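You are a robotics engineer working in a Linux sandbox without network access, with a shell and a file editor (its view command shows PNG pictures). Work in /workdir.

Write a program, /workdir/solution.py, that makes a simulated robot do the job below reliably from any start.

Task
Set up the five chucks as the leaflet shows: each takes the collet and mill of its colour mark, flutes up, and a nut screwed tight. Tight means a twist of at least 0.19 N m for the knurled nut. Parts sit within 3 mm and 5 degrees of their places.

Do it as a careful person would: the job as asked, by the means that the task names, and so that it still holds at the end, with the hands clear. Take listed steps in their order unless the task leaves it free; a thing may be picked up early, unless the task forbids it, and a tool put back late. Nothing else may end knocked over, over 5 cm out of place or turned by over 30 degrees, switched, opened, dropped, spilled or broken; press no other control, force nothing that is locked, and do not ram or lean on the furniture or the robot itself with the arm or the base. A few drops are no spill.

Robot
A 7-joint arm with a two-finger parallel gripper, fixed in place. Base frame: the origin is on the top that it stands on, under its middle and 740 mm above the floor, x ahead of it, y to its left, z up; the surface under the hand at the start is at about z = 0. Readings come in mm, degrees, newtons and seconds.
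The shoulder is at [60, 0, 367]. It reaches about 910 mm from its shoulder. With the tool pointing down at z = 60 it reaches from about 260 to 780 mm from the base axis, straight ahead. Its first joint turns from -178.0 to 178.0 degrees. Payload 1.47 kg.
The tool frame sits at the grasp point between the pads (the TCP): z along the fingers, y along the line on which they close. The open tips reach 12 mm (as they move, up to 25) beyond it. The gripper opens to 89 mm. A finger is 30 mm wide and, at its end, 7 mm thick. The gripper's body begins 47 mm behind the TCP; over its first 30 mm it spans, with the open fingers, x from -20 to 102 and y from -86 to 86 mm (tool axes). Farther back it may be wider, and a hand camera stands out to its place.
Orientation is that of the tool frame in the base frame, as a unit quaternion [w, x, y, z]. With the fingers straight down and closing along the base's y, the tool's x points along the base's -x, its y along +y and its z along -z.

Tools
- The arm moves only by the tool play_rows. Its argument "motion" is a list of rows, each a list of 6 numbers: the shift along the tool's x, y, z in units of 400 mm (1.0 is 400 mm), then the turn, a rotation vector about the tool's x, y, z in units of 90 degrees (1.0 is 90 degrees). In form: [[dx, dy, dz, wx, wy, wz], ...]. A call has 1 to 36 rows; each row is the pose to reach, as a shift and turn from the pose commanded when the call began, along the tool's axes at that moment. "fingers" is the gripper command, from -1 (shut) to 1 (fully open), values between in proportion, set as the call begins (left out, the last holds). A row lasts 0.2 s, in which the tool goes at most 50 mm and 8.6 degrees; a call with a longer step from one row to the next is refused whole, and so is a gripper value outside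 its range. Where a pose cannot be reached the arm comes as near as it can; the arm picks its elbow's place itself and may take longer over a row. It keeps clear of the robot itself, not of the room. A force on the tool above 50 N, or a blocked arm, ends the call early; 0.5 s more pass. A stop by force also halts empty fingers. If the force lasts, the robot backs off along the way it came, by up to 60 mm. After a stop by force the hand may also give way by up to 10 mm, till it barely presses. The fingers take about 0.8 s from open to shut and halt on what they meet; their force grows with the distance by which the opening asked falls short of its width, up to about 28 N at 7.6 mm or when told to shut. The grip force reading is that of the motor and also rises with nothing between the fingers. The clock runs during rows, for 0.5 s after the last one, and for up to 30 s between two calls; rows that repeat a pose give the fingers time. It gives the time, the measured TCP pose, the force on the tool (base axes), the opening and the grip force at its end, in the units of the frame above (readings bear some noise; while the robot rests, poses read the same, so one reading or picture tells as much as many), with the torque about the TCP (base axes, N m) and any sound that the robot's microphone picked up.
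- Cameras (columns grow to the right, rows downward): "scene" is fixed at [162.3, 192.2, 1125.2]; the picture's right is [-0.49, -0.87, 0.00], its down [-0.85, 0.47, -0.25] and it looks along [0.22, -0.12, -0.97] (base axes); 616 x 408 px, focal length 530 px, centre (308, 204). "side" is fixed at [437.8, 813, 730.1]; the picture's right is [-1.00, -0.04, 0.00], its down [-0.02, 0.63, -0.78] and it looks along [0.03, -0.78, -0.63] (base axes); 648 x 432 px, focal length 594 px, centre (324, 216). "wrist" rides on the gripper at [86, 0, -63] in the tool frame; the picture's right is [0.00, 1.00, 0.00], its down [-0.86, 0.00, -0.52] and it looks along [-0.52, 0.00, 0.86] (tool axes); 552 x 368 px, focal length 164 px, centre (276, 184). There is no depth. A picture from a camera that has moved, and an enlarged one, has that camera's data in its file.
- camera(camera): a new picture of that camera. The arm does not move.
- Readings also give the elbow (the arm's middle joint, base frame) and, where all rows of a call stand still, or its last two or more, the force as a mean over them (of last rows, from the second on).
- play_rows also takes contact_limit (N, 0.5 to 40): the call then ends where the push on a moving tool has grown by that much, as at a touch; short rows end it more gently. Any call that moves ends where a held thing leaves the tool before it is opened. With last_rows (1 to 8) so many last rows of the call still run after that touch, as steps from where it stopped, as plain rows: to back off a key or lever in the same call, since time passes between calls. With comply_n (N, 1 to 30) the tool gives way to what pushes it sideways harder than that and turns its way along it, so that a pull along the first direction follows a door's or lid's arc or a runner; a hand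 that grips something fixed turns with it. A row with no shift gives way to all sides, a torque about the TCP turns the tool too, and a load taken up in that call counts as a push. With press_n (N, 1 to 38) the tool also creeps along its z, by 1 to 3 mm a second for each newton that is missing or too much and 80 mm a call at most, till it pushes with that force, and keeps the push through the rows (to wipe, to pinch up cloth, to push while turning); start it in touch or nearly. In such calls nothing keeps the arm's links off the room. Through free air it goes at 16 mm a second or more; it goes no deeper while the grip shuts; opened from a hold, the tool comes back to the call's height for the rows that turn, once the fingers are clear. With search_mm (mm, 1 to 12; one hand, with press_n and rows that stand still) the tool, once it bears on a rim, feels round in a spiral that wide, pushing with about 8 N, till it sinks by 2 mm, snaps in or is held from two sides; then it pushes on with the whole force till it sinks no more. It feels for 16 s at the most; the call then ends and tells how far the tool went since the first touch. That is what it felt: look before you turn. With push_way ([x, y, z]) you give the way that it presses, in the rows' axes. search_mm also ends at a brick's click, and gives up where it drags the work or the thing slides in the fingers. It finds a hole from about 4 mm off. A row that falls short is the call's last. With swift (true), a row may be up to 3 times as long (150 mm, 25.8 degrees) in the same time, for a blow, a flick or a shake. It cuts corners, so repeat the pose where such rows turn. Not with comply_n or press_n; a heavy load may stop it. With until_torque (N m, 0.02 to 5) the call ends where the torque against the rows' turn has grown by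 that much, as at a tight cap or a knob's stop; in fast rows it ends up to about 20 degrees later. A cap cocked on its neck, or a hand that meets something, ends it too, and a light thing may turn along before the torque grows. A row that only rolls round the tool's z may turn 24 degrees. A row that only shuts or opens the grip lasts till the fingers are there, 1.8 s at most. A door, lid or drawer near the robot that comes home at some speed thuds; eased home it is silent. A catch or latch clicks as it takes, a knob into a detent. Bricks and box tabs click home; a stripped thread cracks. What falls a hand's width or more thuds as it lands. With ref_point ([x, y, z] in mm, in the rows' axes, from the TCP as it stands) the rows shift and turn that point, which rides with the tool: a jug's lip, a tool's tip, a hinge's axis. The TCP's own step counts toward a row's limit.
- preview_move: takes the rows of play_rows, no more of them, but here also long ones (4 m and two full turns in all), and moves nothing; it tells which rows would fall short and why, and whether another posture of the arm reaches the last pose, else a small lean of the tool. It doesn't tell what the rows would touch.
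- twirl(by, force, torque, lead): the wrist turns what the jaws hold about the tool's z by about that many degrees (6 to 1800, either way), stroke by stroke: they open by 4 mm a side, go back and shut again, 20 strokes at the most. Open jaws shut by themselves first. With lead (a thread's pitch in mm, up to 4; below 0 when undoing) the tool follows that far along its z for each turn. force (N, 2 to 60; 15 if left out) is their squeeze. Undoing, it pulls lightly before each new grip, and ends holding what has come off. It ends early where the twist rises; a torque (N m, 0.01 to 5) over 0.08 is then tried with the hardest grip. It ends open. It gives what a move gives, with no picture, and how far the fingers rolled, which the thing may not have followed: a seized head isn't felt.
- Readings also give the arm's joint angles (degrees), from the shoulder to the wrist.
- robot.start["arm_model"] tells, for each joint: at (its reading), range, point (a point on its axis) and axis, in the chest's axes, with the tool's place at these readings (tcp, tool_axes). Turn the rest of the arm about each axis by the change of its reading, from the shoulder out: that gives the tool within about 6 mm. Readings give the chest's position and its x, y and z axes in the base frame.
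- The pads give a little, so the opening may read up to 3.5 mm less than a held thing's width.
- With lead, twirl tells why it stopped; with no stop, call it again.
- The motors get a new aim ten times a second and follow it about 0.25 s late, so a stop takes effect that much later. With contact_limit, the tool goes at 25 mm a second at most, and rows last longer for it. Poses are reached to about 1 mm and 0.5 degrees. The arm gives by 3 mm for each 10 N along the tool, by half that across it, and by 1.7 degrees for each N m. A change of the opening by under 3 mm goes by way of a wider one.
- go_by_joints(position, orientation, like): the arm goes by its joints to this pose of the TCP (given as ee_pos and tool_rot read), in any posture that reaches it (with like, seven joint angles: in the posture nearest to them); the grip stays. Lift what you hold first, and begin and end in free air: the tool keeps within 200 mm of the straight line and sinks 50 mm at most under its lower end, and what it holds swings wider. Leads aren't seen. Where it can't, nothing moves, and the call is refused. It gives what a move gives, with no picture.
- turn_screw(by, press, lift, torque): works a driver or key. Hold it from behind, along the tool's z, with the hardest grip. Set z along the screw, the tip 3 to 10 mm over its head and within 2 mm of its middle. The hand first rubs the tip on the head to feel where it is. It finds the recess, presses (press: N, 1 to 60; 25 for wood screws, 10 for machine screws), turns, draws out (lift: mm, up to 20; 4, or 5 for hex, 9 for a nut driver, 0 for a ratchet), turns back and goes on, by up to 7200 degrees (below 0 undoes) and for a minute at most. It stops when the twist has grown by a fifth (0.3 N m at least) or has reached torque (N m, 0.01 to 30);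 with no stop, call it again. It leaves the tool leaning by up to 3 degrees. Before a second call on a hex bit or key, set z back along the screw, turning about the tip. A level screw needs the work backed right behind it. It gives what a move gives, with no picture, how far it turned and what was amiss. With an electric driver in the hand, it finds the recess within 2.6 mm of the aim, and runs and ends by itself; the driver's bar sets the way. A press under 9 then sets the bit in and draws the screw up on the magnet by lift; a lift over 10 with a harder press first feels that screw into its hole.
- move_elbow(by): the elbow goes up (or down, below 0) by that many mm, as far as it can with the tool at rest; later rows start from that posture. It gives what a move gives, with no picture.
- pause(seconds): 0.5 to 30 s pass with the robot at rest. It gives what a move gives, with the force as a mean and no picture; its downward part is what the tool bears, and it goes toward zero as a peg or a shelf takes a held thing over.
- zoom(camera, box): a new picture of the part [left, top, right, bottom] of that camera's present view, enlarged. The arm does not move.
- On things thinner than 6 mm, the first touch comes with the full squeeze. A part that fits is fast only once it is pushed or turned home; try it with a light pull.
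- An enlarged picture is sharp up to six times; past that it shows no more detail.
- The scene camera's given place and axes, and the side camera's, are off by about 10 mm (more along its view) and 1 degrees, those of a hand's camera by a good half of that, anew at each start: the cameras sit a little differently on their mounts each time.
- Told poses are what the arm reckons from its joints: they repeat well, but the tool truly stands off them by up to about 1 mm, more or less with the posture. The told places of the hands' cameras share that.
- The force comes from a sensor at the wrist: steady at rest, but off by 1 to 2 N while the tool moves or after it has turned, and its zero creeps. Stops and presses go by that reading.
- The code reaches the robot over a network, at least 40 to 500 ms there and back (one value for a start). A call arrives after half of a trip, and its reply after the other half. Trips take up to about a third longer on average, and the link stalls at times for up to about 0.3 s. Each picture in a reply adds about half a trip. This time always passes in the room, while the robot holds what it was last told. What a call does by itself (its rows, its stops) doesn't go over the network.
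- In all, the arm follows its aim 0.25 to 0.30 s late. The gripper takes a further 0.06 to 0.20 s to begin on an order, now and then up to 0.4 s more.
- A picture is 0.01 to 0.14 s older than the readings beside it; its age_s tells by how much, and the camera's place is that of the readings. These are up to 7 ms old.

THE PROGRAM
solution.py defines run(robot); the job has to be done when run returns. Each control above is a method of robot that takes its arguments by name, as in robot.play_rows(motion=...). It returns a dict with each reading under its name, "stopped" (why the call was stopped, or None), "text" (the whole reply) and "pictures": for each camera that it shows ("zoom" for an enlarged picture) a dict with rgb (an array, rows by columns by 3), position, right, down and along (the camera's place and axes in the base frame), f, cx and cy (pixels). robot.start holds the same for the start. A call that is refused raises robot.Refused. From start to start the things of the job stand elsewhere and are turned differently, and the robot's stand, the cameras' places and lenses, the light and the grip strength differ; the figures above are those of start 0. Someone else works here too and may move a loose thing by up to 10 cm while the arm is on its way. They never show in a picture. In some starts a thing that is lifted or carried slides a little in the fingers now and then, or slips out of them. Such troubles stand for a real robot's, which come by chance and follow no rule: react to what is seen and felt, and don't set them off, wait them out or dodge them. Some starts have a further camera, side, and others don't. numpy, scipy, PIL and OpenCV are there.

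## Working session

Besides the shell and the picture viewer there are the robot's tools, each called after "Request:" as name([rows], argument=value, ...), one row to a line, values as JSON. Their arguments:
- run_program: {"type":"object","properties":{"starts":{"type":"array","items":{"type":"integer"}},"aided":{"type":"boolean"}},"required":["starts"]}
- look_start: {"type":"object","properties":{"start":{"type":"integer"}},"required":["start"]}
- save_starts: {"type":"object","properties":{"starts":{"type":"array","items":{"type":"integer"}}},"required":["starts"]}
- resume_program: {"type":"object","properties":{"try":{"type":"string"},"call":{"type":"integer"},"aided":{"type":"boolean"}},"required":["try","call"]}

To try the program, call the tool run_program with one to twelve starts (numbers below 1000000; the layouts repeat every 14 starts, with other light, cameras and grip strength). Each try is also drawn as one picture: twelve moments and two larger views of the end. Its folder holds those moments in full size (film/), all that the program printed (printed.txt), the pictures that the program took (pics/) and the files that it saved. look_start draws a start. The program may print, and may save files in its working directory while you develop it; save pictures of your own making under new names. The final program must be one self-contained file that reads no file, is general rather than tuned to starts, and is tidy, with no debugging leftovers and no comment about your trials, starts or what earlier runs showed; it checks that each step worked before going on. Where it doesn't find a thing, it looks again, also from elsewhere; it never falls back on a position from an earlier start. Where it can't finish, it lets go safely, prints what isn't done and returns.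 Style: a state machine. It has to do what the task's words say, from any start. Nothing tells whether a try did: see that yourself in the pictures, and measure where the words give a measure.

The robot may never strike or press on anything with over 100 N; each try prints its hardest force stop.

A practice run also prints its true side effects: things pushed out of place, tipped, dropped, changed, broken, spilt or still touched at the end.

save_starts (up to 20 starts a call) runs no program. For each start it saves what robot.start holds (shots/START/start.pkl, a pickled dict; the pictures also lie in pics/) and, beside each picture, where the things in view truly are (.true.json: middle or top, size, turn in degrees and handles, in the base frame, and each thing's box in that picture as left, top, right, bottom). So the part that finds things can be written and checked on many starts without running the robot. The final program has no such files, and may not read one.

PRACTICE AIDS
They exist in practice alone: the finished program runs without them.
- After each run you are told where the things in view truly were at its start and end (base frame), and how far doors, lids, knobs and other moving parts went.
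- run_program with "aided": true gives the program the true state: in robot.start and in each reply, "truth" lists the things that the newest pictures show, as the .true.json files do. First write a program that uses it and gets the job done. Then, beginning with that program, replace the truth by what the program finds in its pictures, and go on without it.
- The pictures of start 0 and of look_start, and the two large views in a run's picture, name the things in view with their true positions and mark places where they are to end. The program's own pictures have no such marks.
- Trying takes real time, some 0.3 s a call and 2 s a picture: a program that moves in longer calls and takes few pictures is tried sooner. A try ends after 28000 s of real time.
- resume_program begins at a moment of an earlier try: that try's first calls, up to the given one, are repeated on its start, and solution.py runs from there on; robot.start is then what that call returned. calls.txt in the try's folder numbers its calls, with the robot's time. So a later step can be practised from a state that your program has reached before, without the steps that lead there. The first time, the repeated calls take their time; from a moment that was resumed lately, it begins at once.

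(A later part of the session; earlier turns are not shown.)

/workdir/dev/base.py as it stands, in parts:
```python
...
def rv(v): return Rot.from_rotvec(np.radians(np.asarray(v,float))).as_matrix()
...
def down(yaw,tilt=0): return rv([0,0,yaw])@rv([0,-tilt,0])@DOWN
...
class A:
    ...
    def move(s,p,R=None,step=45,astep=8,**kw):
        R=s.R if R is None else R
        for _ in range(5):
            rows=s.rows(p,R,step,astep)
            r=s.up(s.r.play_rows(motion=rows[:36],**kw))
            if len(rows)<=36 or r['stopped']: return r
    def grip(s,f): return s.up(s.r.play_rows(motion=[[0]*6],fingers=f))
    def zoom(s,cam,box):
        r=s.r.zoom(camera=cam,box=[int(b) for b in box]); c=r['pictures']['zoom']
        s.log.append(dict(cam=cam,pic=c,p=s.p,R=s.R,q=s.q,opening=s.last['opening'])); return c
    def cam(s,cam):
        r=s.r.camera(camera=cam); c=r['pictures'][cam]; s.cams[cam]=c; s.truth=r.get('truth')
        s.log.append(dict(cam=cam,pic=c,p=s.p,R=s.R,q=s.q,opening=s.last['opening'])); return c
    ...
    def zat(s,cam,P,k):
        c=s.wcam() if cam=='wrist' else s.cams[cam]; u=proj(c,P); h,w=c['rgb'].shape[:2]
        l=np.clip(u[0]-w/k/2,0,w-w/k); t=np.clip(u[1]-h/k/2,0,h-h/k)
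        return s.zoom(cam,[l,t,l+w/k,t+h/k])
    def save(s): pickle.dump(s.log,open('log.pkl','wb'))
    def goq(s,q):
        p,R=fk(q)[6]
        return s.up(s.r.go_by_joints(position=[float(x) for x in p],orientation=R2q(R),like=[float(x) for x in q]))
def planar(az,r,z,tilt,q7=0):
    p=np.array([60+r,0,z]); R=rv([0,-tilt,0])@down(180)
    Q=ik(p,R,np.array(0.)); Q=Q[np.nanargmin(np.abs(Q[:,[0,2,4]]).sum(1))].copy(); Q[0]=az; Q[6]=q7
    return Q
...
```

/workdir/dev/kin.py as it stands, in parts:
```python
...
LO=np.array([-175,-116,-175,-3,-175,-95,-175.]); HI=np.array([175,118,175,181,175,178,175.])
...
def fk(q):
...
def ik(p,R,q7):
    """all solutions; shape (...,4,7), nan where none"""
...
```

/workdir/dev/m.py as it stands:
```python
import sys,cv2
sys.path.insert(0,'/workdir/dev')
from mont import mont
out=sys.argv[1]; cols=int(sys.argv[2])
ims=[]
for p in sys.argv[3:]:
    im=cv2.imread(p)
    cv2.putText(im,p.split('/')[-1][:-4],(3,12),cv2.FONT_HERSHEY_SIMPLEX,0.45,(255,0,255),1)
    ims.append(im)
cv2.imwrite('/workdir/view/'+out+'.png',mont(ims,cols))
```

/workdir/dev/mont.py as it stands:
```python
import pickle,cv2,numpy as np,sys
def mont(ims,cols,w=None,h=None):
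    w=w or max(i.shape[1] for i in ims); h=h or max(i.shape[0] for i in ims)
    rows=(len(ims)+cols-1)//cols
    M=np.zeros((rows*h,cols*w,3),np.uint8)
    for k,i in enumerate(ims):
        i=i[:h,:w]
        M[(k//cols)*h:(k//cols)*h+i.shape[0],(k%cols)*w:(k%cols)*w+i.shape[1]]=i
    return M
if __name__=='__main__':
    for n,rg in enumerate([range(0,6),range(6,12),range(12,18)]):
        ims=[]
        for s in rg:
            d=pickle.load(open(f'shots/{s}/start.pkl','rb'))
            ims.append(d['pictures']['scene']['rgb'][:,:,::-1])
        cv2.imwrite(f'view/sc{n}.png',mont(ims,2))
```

Request:
run_program(starts=[0,2,8,12], aided=true)

```text
start 0: the program crashed; ended at 14 s after 14 calls; force stops 0; side effects: none; picture: runs/004_start0/film.png
truly, at the start (base frame, mm): chuck setting block middle [373.0, 6.0, 46.0], turned -133.0 degrees; red-topped collet middle [571.0, 28.0, 20.0], turned 145.0 degrees; red-banded mill middle [589.0, 302.0, 47.0], turned -135.0 degrees; yellow-topped collet middle [457.0, 303.0, 20.0], turned 76.0 degrees; yellow-banded mill middle [747.0, 144.0, 41.0], turned -135.0 degrees; green-topped collet middle [794.0, 211.0, 20.0], turned -36.0 degrees; green-banded mill middle [668.0, 223.0, 51.0], turned -135.0 degrees; blue-topped collet middle [790.0, -38.0, 20.0], turned -59.0 degrees; blue-banded mill middle [629.0, 262.0, 43.0], turned -135.0 degrees; white-topped collet middle [612.0, 166.0, 25.0], turned -135.0 degrees; white-banded mill middle [708.0, 183.0, 48.0], turned -135.0 degrees; knurled nut middle [168.0, 32.0, 11.0], turned -116.0 degrees; knurled nut middle [109.0, -218.0, 19.0], turned -135.0 degrees; knurled nut middle [195.0, -190.0, 19.0], turned -135.0 degrees; knurled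 nut middle [110.0, -354.0, 11.0], turned 79.0 degrees; knurled nut middle [377.0, -386.0, 11.0], turned -98.0 degrees
truly, at the end (base frame, mm): chuck setting block middle [373.0, 6.0, 46.0], turned -133.0 degrees; red-topped collet middle [571.0, 28.0, 20.0], turned 145.0 degrees; red-banded mill middle [589.0, 302.0, 47.0], turned -135.0 degrees; yellow-topped collet middle [457.0, 303.0, 20.0], turned 76.0 degrees; yellow-banded mill middle [747.0, 144.0, 41.0], turned -135.0 degrees; green-topped collet middle [794.0, 211.0, 20.0], turned -36.0 degrees; green-banded mill middle [668.0, 223.0, 51.0], turned -135.0 degrees; blue-topped collet middle [790.0, -38.0, 20.0], turned -59.0 degrees; blue-banded mill middle [629.0, 262.0, 43.0], turned -135.0 degrees; white-topped collet middle [612.0, 166.0, 25.0], turned -135.0 degrees; white-banded mill middle [708.0, 183.0, 48.0], turned -135.0 degrees; knurled nut middle [168.0, 32.0, 11.0], turned -116.0 degrees; knurled nut middle [109.0, -218.0, 19.0], turned -135.0 degrees; knurled nut middle [195.0, -190.0, 19.0], turned -135.0 degrees; knurled nut middle [110.0, -354.0, 11.0], turned 79.0 degrees; knurled nut middle [377.0, -386.0, 11.0], turned -98.0 degrees
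[-90.  -20.9   0.  129.1  -0.   51.8   0. ] [-87.3 -21.   -2.3 129.2  -1.3  51.6   0.9] 5.3 None 5.1
[-45.  -20.9   0.  129.1  -0.   51.8   0. ] [-44.  -21.   -0.8 129.3  -0.4  51.6   0.3] 7.7 None 10.6
[  0.  -20.9   0.  129.1  -0.   51.8   0. ] [ -0.2 -21.    0.2 129.3  -0.1  51.6  -0.1] 11.0 None 15.6
[ 40.  -20.9   0.  129.1  -0.   51.8   0. ] [ 38.9 -21.    0.9 129.2   0.5  51.7  -0.5] 13.2 None 20.1
time: 13.2
ee_pos: [404.6, 289.0, 420.6]
tool_rot: [-0.059, 0.925, 0.338, 0.164]
force: [0.2, 0.6, 0.6]
wrist_torque: [-0.09, 0.05, -0.02]
opening: 5.0
grasp_force: 0.0
joint angles: [38.9, -21.0, 0.9, 129.2, 0.5, 51.7, -0.5]
elbow: [15.9, -34.9, 659.1]
chest position: [-0.1, 0.0, 367.2]
chest axes: [[1.0, 0.0001, 0.0], [-0.0001, 1.0, 0.0], [0.0, 0.0, 1.0]]
Traceback (most recent call last):
  File "solution.py", line 106, in run
    a.goq(planar(100,300,600,20))
    ~~~~~^^^^^^^^^^^^^^^^^^^^^^^^
  File "solution.py", line 86, in goq
    return s.up(s.r.go_by_joints(position=[float(x) for x in p],orientation=R2q(R),like=[float(x) for x in q]))
                ~~~~~~~~~~~~~~~~^^^^^^^^^^^^^^^^^^^^^^^^^^^^^^^^^^^^^^^^^^^^^^^^^^^^^^^^^^^^^^^^^^^^^^^^^^^^^^
Refused: it found no way there; nothing moved

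start 2: the program crashed; ended at 14 s after 14 calls; force stops 0; side effects: none; picture: runs/004_start2/film.png
truly, at the start (base frame, mm): chuck setting block middle [370.0, -245.0, 46.0], turned 180.0 degrees; red-topped collet middle [501.0, -361.0, 20.0], turned 147.0 degrees; red-banded mill middle [716.0, -217.0, 47.0], turned -173.0 degrees; yellow-topped collet middle [430.0, -351.0, 20.0], turned -168.0 degrees; yellow-banded mill middle [745.0, -439.0, 41.0], turned -173.0 degrees; green-topped collet middle [507.0, -78.0, 20.0], turned -119.0 degrees; green-banded mill middle [731.0, -328.0, 51.0], turned -173.0 degrees; blue-topped collet middle [514.0, -139.0, 20.0], turned -168.0 degrees; blue-banded mill middle [724.0, -272.0, 43.0], turned -173.0 degrees; white-topped collet middle [731.0, -81.0, 20.0], turned -127.0 degrees; white-banded mill middle [738.0, -383.0, 48.0], turned -173.0 degrees; knurled nut middle [266.0, -112.0, 11.0], turned 71.0 degrees; knurled nut middle [10.0, -248.0, 19.0], turned 180.0 degrees; knurled nut middle [109.0, -247.0, 19.0], turned 166.0 degrees; knurled nut middle [-102.0, -290.0, 11.0], turned -79.0 degrees; knurled nut middle [87.0, -429.0, 15.0], turned -157.0 degrees
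truly, at the end (base frame, mm): chuck setting block middle [370.0, -245.0, 46.0], turned 180.0 degrees; red-topped collet middle [501.0, -361.0, 20.0], turned 147.0 degrees; red-banded mill middle [716.0, -217.0, 47.0], turned -173.0 degrees; yellow-topped collet middle [430.0, -351.0, 20.0], turned -168.0 degrees; yellow-banded mill middle [745.0, -439.0, 41.0], turned -173.0 degrees; green-topped collet middle [507.0, -78.0, 20.0], turned -119.0 degrees; green-banded mill middle [731.0, -328.0, 51.0], turned -173.0 degrees; blue-topped collet middle [514.0, -139.0, 20.0], turned -168.0 degrees; blue-banded mill middle [724.0, -272.0, 43.0], turned -173.0 degrees; white-topped collet middle [731.0, -81.0, 20.0], turned -127.0 degrees; white-banded mill middle [738.0, -383.0, 48.0], turned -173.0 degrees; knurled nut middle [266.0, -112.0, 11.0], turned 71.0 degrees; knurled nut middle [10.0, -248.0, 19.0], turned 180.0 degrees; knurled nut middle [109.0, -247.0, 19.0], turned 166.0 degrees; knurled nut middle [-102.0, -290.0, 11.0], turned -79.0 degrees; knurled nut middle [87.0, -429.0, 15.0], turned -157.0 degrees
[ 40.  -20.9   0.  129.1  -0.   51.8   0. ] [ 39.3 -20.8   0.7 129.1  -0.1  51.7   0.1] 5.2 None 4.7
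[  0.  -20.9   0.  129.1  -0.   51.8   0. ] [ -0.1 -20.9   0.2 129.1   0.   51.8   0.2] 8.1 None 10.1
[-45.  -20.9   0.  129.1  -0.   51.8   0. ] [-43.6 -21.   -1.1 129.2  -0.8  51.7   0.7] 11.1 None 14.5
[-90.  -20.9   0.  129.1  -0.   51.8   0. ] [-87.3 -20.9  -2.4 129.   -1.   52.    0.6] 13.3 None 19.1
time: 13.3
ee_pos: [60.1, -449.5, 419.8]
tool_rot: [0.121, 0.697, -0.696, 0.122]
force: [0.6, 0.0, 0.2]
wrist_torque: [0.0, 0.07, -0.03]
opening: 4.8
grasp_force: 0.1
joint angles: [-87.3, -20.9, -2.4, 129.0, -1.0, 52.0, 0.6]
elbow: [55.0, 55.0, 660.0]
chest position: [0.2, -0.1, 366.9]
chest axes: [[1.0, -0.0001, 0.0], [0.0001, 1.0, 0.0], [0.0, 0.0, 1.0]]
Traceback (most recent call last):
  File "solution.py", line 106, in run
    a.goq(planar(100,300,600,20))
    ~~~~~^^^^^^^^^^^^^^^^^^^^^^^^
  File "solution.py", line 86, in goq
    return s.up(s.r.go_by_joints(position=[float(x) for x in p],orientation=R2q(R),like=[float(x) for x in q]))
                ~~~~~~~~~~~~~~~~^^^^^^^^^^^^^^^^^^^^^^^^^^^^^^^^^^^^^^^^^^^^^^^^^^^^^^^^^^^^^^^^^^^^^^^^^^^^^^
Refused: it found no way there; nothing moved

start 8: the program crashed; ended at 16 s after 14 calls; force stops 0; side effects: none; picture: runs/004_start8/film.png
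truly, at the start (base frame, mm): chuck setting block middle [243.0, -340.0, 46.0], turned -85.0 degrees; red-topped collet middle [357.0, -354.0, 20.0], turned -9.0 degrees; red-banded mill middle [193.0, 16.0, 47.0], turned -86.0 degrees; yellow-topped collet middle [112.0, -296.0, 20.0], turned -140.0 degrees; yellow-banded mill middle [417.0, 32.0, 41.0], turned -86.0 degrees; green-banded mill middle [305.0, 24.0, 51.0], turned -86.0 degrees; blue-topped collet middle [108.0, -148.0, 20.0], turned 32.0 degrees; blue-banded mill middle [249.0, 20.0, 43.0], turned -86.0 degrees; white-topped collet middle [482.0, 115.0, 20.0], turned -32.0 degrees; white-banded mill middle [361.0, 28.0, 48.0], turned -86.0 degrees; knurled nut middle [190.0, -614.0, 19.0], turned -92.0 degrees; knurled nut middle [410.0, -615.0, 16.0], turned 89.0 degrees; knurled nut middle [275.0, -616.0, 19.0], turned -92.0 degrees; knurled nut middle [224.0, -746.0, 16.0], turned 130.0 degrees; knurled nut middle [400.0, -727.0, 16.0], turned 87.0 degrees; leaflet middle [500.0, -330.0, 133.0], turned -90.0 degrees
truly, at the end (base frame, mm): chuck setting block middle [243.0, -340.0, 46.0], turned -85.0 degrees; red-topped collet middle [357.0, -354.0, 20.0], turned -9.0 degrees; red-banded mill middle [193.0, 16.0, 47.0], turned -86.0 degrees; yellow-topped collet middle [112.0, -296.0, 20.0], turned -140.0 degrees; yellow-banded mill middle [417.0, 32.0, 41.0], turned -86.0 degrees; green-topped collet middle [532.0, -70.0, 20.0], turned -21.0 degrees; green-banded mill middle [305.0, 24.0, 51.0], turned -86.0 degrees; blue-topped collet middle [108.0, -148.0, 20.0], turned 32.0 degrees; blue-banded mill middle [249.0, 20.0, 43.0], turned -86.0 degrees; white-topped collet middle [482.0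, 115.0, 20.0], turned -32.0 degrees; white-banded mill middle [361.0, 28.0, 48.0], turned -86.0 degrees; knurled nut middle [190.0, -614.0, 19.0], turned -92.0 degrees; knurled nut middle [410.0, -615.0, 16.0], turned 89.0 degrees; knurled nut middle [275.0, -616.0, 19.0], turned -92.0 degrees; knurled nut middle [224.0, -746.0, 16.0], turned 130.0 degrees; knurled nut middle [400.0, -727.0, 16.0], turned 87.0 degrees
[-90.  -20.9   0.  129.1  -0.   51.8   0. ] [-87.1 -20.9  -2.6 129.2  -1.3  51.7   1. ] 5.4 None 5.2
[-45.  -20.9   0.  129.1  -0.   51.8   0. ] [-44.1 -20.9  -0.8 129.2  -0.4  51.6   0.2] 8.7 None 11.2
[  0.  -20.9   0.  129.1  -0.   51.8   0. ] [ -0.2 -20.9   0.2 129.1  -0.1  52.   -0.1] 11.5 None 16.0
[ 40.  -20.9   0.  129.1  -0.   51.8   0. ] [ 38.9 -20.9   0.9 129.2   0.4  51.7  -0.3] 14.7 None 21.3
time: 14.7
ee_pos: [405.1, 288.8, 419.7]
tool_rot: [-0.059, 0.926, 0.336, 0.163]
force: [0.9, -0.2, 0.2]
wrist_torque: [0.02, 0.12, 0.04]
opening: 4.6
grasp_force: 0.1
joint angles: [38.9, -20.9, 0.9, 129.2, 0.4, 51.7, -0.3]
elbow: [16.1, -34.0, 658.9]
chest position: [-0.0, 0.1, 367.0]
chest axes: [[1.0, 0.0, 0.0], [0.0, 1.0, 0.0], [0.0, 0.0, 1.0]]
Traceback (most recent call last):
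  File "solution.py", line 106, in run
    a.goq(planar(100,300,600,20))
    ~~~~~^^^^^^^^^^^^^^^^^^^^^^^^
  File "solution.py", line 86, in goq
    return s.up(s.r.go_by_joints(position=[float(x) for x in p],orientation=R2q(R),like=[float(x) for x in q]))
                ~~~~~~~~~~~~~~~~^^^^^^^^^^^^^^^^^^^^^^^^^^^^^^^^^^^^^^^^^^^^^^^^^^^^^^^^^^^^^^^^^^^^^^^^^^^^^^
Refused: it found no way there; nothing moved

start 12: the program crashed; ended at 16 s after 14 calls; force stops 0; side effects: none; picture: runs/004_start12/film.png
truly, at the start (base frame, mm): chuck setting block middle [399.0, 71.0, 46.0], turned -137.0 degrees; red-topped collet middle [828.0, 16.0, 20.0], turned -176.0 degrees; red-banded mill middle [621.0, 351.0, 47.0], turned -133.0 degrees; yellow-topped collet middle [597.0, 118.0, 20.0], turned -18.0 degrees; yellow-banded mill middle [785.0, 199.0, 41.0], turned -133.0 degrees; green-topped collet middle [325.0, 156.0, 20.0], turned 10.0 degrees; green-banded mill middle [703.0, 275.0, 51.0], turned -133.0 degrees; blue-topped collet middle [785.0, 54.0, 20.0], turned -142.0 degrees; blue-banded mill middle [662.0, 313.0, 43.0], turned -133.0 degrees; white-topped collet middle [552.0, 389.0, 20.0], turned 62.0 degrees; white-banded mill middle [744.0, 237.0, 48.0], turned -133.0 degrees; knurled nut middle [218.0, 72.0, 11.0], turned 101.0 degrees; knurled nut middle [131.0, -213.0, 19.0], turned -122.0 degrees; knurled nut middle [355.0, -135.0, 11.0], turned 48.0 degrees; knurled nut middle [385.0, -349.0, 11.0], turned 122.0 degrees; knurled nut middle [258.0, -418.0, 11.0], turned -91.0 degrees
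truly, at the end (base frame, mm): chuck setting block middle [399.0, 71.0, 46.0], turned -137.0 degrees; red-topped collet middle [828.0, 16.0, 20.0], turned -176.0 degrees; red-banded mill middle [621.0, 351.0, 47.0], turned -133.0 degrees; yellow-topped collet middle [597.0, 118.0, 20.0], turned -18.0 degrees; yellow-banded mill middle [785.0, 199.0, 41.0], turned -133.0 degrees; green-topped collet middle [325.0, 156.0, 20.0], turned 10.0 degrees; green-banded mill middle [703.0, 275.0, 51.0], turned -133.0 degrees; blue-topped collet middle [785.0, 54.0, 20.0], turned -142.0 degrees; blue-banded mill middle [662.0, 313.0, 43.0], turned -133.0 degrees; white-topped collet middle [552.0, 389.0, 20.0], turned 62.0 degrees; white-banded mill middle [744.0, 237.0, 48.0], turned -133.0 degrees; knurled nut middle [218.0, 72.0, 11.0], turned 101.0 degrees; knurled nut middle [131.0, -213.0, 19.0], turned -122.0 degrees; knurled nut middle [355.0, -135.0, 11.0], turned 48.0 degrees; knurled nut middle [385.0, -349.0, 11.0], turned 122.0 degrees; knurled nut middle [258.0, -418.0, 11.0], turned -91.0 degrees
[ 40.  -20.9   0.  129.1  -0.   51.8   0. ] [ 38.  -20.9   1.7 129.1   1.   51.8  -0.8] 5.2 None 4.8
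[  0.  -20.9   0.  129.1  -0.   51.8   0. ] [ -0.1 -20.9   0.3 129.2   0.   51.6   0. ] 8.7 None 10.6
[-45.  -20.9   0.  129.1  -0.   51.8   0. ] [-43.8 -21.1  -1.1 129.2  -0.5  51.8   0.5] 11.6 None 15.0
[-90.  -20.9   0.  129.1  -0.   51.8   0. ] [-87.6 -21.   -2.2 129.3  -0.7  51.8   0.3] 14.4 None 19.7
time: 14.4
ee_pos: [59.9, -449.1, 419.6]
tool_rot: [0.121, 0.698, -0.695, 0.124]
force: [-0.4, 0.0, -0.5]
wrist_torque: [0.08, 0.02, 0.01]
opening: 5.2
grasp_force: 0.1
joint angles: [-87.6, -21.0, -2.2, 129.3, -0.7, 51.8, 0.3]
elbow: [56.2, 55.8, 659.1]
chest position: [0.1, -0.2, 367.0]
chest axes: [[1.0, -0.0001, 0.0], [0.0001, 1.0, 0.0], [0.0, 0.0, 1.0]]
Traceback (most recent call last):
  File "solution.py", line 106, in run
    a.goq(planar(100,300,600,20))
    ~~~~~^^^^^^^^^^^^^^^^^^^^^^^^
  File "solution.py", line 86, in goq
    return s.up(s.r.go_by_joints(position=[float(x) for x in p],orientation=R2q(R),like=[float(x) for x in q]))
                ~~~~~~~~~~~~~~~~^^^^^^^^^^^^^^^^^^^^^^^^^^^^^^^^^^^^^^^^^^^^^^^^^^^^^^^^^^^^^^^^^^^^^^^^^^^^^^
Refused: it found no way there; nothing moved
```

```bash
cd /workdir; ls runs; for D in $(ls -d runs/* | tail -4); do tail -1 $D/printed.txt; done
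```

```text
002_start0
003_start0
004_start0
004_start12
004_start2
004_start8
Refused: it found no way there; nothing moved
Refused: it found no way there; nothing moved
Refused: it found no way there; nothing moved
Refused: it found no way there; nothing moved
```

```bash
cd /workdir && ls runs/004_start8/pics; python3 dev/m.py a 2 $(ls runs/004_start8/pics/*.png | grep -v 000_ | head -8); grep -h -o '{"name": "leaflet[^}]*}' shots/8/pics/*.true.json; cat runs/004_start8/pics/003_wrist.json
```

```text
000_scene.json
000_scene.png
000_side.json
000_side.png
000_wrist.json
000_wrist.png
004_wrist.json
004_wrist.png
005_zoom.json
005_zoom.png
007_wrist.json
007_wrist.png
008_zoom.json
008_zoom.png
011_wrist.json
011_wrist.png
012_zoom.json
012_zoom.png
014_wrist.json
014_wrist.png
015_zoom.json
015_zoom.png
{"name": "leaflet", "centre": [500.0, -330.0, 133.0], "size": [420.0, 193.0, 265.0], "yaw": -90.0, "tilt": 0, "foot_top_z": [0.0, 265.0], "box": [196, 43, 374, 157]}
{"name": "leaflet", "centre": [500.0, -330.0, 133.0], "size": [420.0, 193.0, 265.0], "yaw": -90.0, "tilt": 0, "foot_top_z": [0.0, 265.0], "box": [289, 78, 492, 271]}
{"name": "leaflet", "centre": [500.0, -330.0, 133.0], "size": [420.0, 193.0, 265.0], "yaw": -90.0, "tilt": 0, "foot_top_z": [0.0, 265.0], "box": [97, 132, 412, 299]}cat: runs/004_start8/pics/003_wrist.json: No such file or directory
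```

View /workdir/view/a.png

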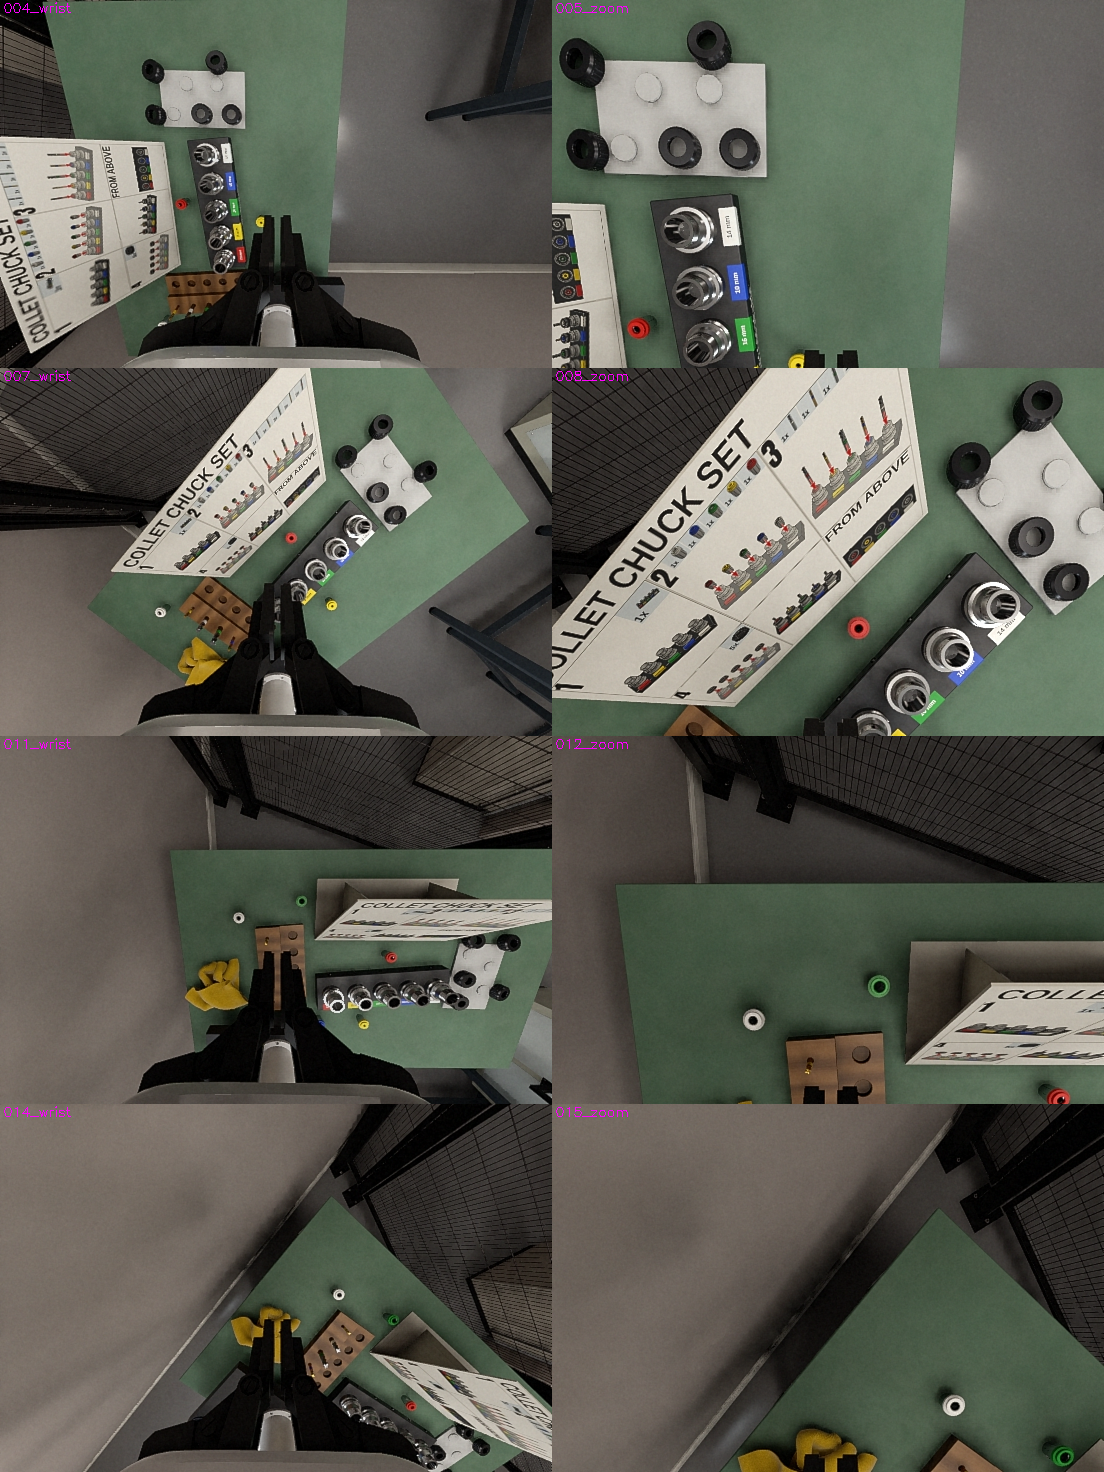

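```bash
cd /workdir && cat >> dev/base.py <<'E'
def bestq(p,R,ref):
    Q=ik(np.asarray(p,float),R,np.arange(-172,173,1.)).reshape(-1,7)
    Q=Q[((Q>LO+3)&(Q<HI-3)).all(1)]
    E=fk(Q)[2][0]
    c=np.abs(Q[:,2])+np.abs(Q[:,4])*.5+0.1*np.abs(Q-ref).sum(1)-0.3*E[:,2]
    return Q[c.argmin()]
def lookpose(T,dist,yaw,tilt,roll=0):
    R=rv([0,0,yaw])@rv([roll,0,0])@rv([0,-tilt,0])@down(180)
    ray=np.array([-np.sin(np.radians(20)),0,np.cos(np.radians(20))])
    return np.asarray(T,float)-R@(np.array([86,0,-63.4])+ray*dist),R
E
cat > dev/e3.py <<'E'
def run(robot):
    a=A(robot)
    def look(T,dist,yaw,tilt,ks,roll=0):
        p,R=lookpose(T,dist,yaw,tilt,roll)
        try: r=a.goq(bestq(p,R,a.q))
        except Exception as e: print('refused',T,e); return
        if r['stopped']: print(r['stopped'])
        for k in ks:
            if k==1: a.cam('wrist')
            else: a.zat('wrist',T,k)
    B=[370,-230,50]
    look(B,360,-30,20,[1,2])
    look(B,300,-90,15,[1,2])
    look(B,300,-90,45,[2,5])
    look(B,330,90,-10,[2])
    look(B,330,0,45,[2])
    look([450,-245,80],200,-90,15,[2,5])
    look([514,-139,30],230,-10,60,[1,5])
    look([514,-139,30],200,-10,20,[5])
    look([700,-328,40],330,-30,50,[2.5])
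    look([716,-240,50],230,-10,70,[3])
    look([735,-380,50],280,-20,60,[3])
    look([680,-280,40],280,-90,30,[2])
    a.move(a.p+[-100,100,80])
    look([266,-112,11],230,-60,45,[1,4])
    look([266,-112,11],230,-30,0,[1,4])
    look([200,-50,50],350,-30,0,[1])
    look([70,-250,11],380,-90,5,[1,2])
    look([87,-400,11],280,-90,40,[1,3])
    a.move(a.p+[0,0,150])
    a.goq(planar(-45,400,380,0))
    a.goq(planar(0,500,250,0))
    a.move([600,-50,120])
    for f in (1,0.2,-0.3,-0.75):
        a.grip(f); a.zoom('wrist',[138,184,414,368])
    a.cam('scene');a.cam('side')
    a.save()
E
cat dev/kin.py dev/base.py dev/e3.py > solution.py
```

```text
(no output)
```

Request:
run_program(starts=[2], aided=true)

```text
start 2: the program ran to its end; ended at 66 s after 54 calls; force stops 1, the hardest at 50 N; side effects: none; picture: runs/005_start2/film.png
truly, at the start (base frame, mm): chuck setting block middle [370.0, -245.0, 46.0], turned 180.0 degrees; red-topped collet middle [501.0, -361.0, 20.0], turned 147.0 degrees; red-banded mill middle [716.0, -217.0, 47.0], turned -173.0 degrees; yellow-topped collet middle [430.0, -351.0, 20.0], turned -168.0 degrees; yellow-banded mill middle [745.0, -439.0, 41.0], turned -173.0 degrees; green-topped collet middle [507.0, -78.0, 20.0], turned -119.0 degrees; green-banded mill middle [731.0, -328.0, 51.0], turned -173.0 degrees; blue-topped collet middle [514.0, -139.0, 20.0], turned -168.0 degrees; blue-banded mill middle [724.0, -272.0, 43.0], turned -173.0 degrees; white-topped collet middle [731.0, -81.0, 20.0], turned -127.0 degrees; white-banded mill middle [738.0, -383.0, 48.0], turned -173.0 degrees; knurled nut middle [266.0, -112.0, 11.0], turned 71.0 degrees; knurled nut middle [10.0, -248.0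, 19.0], turned 180.0 degrees; knurled nut middle [109.0, -247.0, 19.0], turned 166.0 degrees; knurled nut middle [-102.0, -290.0, 11.0], turned -79.0 degrees; knurled nut middle [87.0, -429.0, 15.0], turned -157.0 degrees
truly, at the end (base frame, mm): chuck setting block middle [370.0, -245.0, 46.0], turned 180.0 degrees; red-topped collet middle [501.0, -361.0, 20.0], turned 147.0 degrees; red-banded mill middle [716.0, -217.0, 47.0], turned -173.0 degrees; yellow-topped collet middle [430.0, -351.0, 20.0], turned -168.0 degrees; yellow-banded mill middle [745.0, -439.0, 41.0], turned -173.0 degrees; green-topped collet middle [507.0, -78.0, 20.0], turned -119.0 degrees; green-banded mill middle [731.0, -328.0, 51.0], turned -173.0 degrees; blue-topped collet middle [514.0, -139.0, 20.0], turned -168.0 degrees; blue-banded mill middle [724.0, -272.0, 43.0], turned -173.0 degrees; white-topped collet middle [731.0, -81.0, 20.0], turned -127.0 degrees; white-banded mill middle [738.0, -383.0, 48.0], turned -173.0 degrees; knurled nut middle [266.0, -112.0, 11.0], turned 71.0 degrees; knurled nut middle [10.0, -248.0, 19.0], turned 180.0 degrees; knurled nut middle [109.0, -247.0, 19.0], turned 166.0 degrees; knurled nut middle [-102.0, -290.0, 11.0], turned -79.0 degrees; knurled nut middle [87.0, -429.0, 15.0], turned -157.0 degrees
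refused [514, -139, 30] it found no way there; nothing moved
the force on the tool passed its limit at 50 N (the readings are from after the stop); the commanded pose is now the measured one
refused [266, -112, 11] it found no way there; nothing moved
```

```bash
cd /workdir; cat > dev/ml.py <<'E'
import sys,cv2,pickle
sys.path.insert(0,'/workdir/dev')
from mont import mont
L=pickle.load(open(sys.argv[1]+'/log.pkl','rb'))
idx=eval(sys.argv[4]); ims=[]
for i in idx:
    if i>=len(L): break
    im=L[i]['pic']['rgb'][:,:,::-1].copy(); cv2.putText(im,str(i)+' '+str(L[i].get('tag','')),(3,14),0,0.5,(255,0,255),1); ims.append(im)
print(len(L))
cv2.imwrite('/workdir/view/'+sys.argv[2]+'.png',mont(ims,int(sys.argv[3])))
E
python3 dev/ml.py runs/005_start2 a 3 'range(15)'; python3 dev/ml.py runs/005_start2 b 3 'range(15,32)'
```

```text
28
28
```

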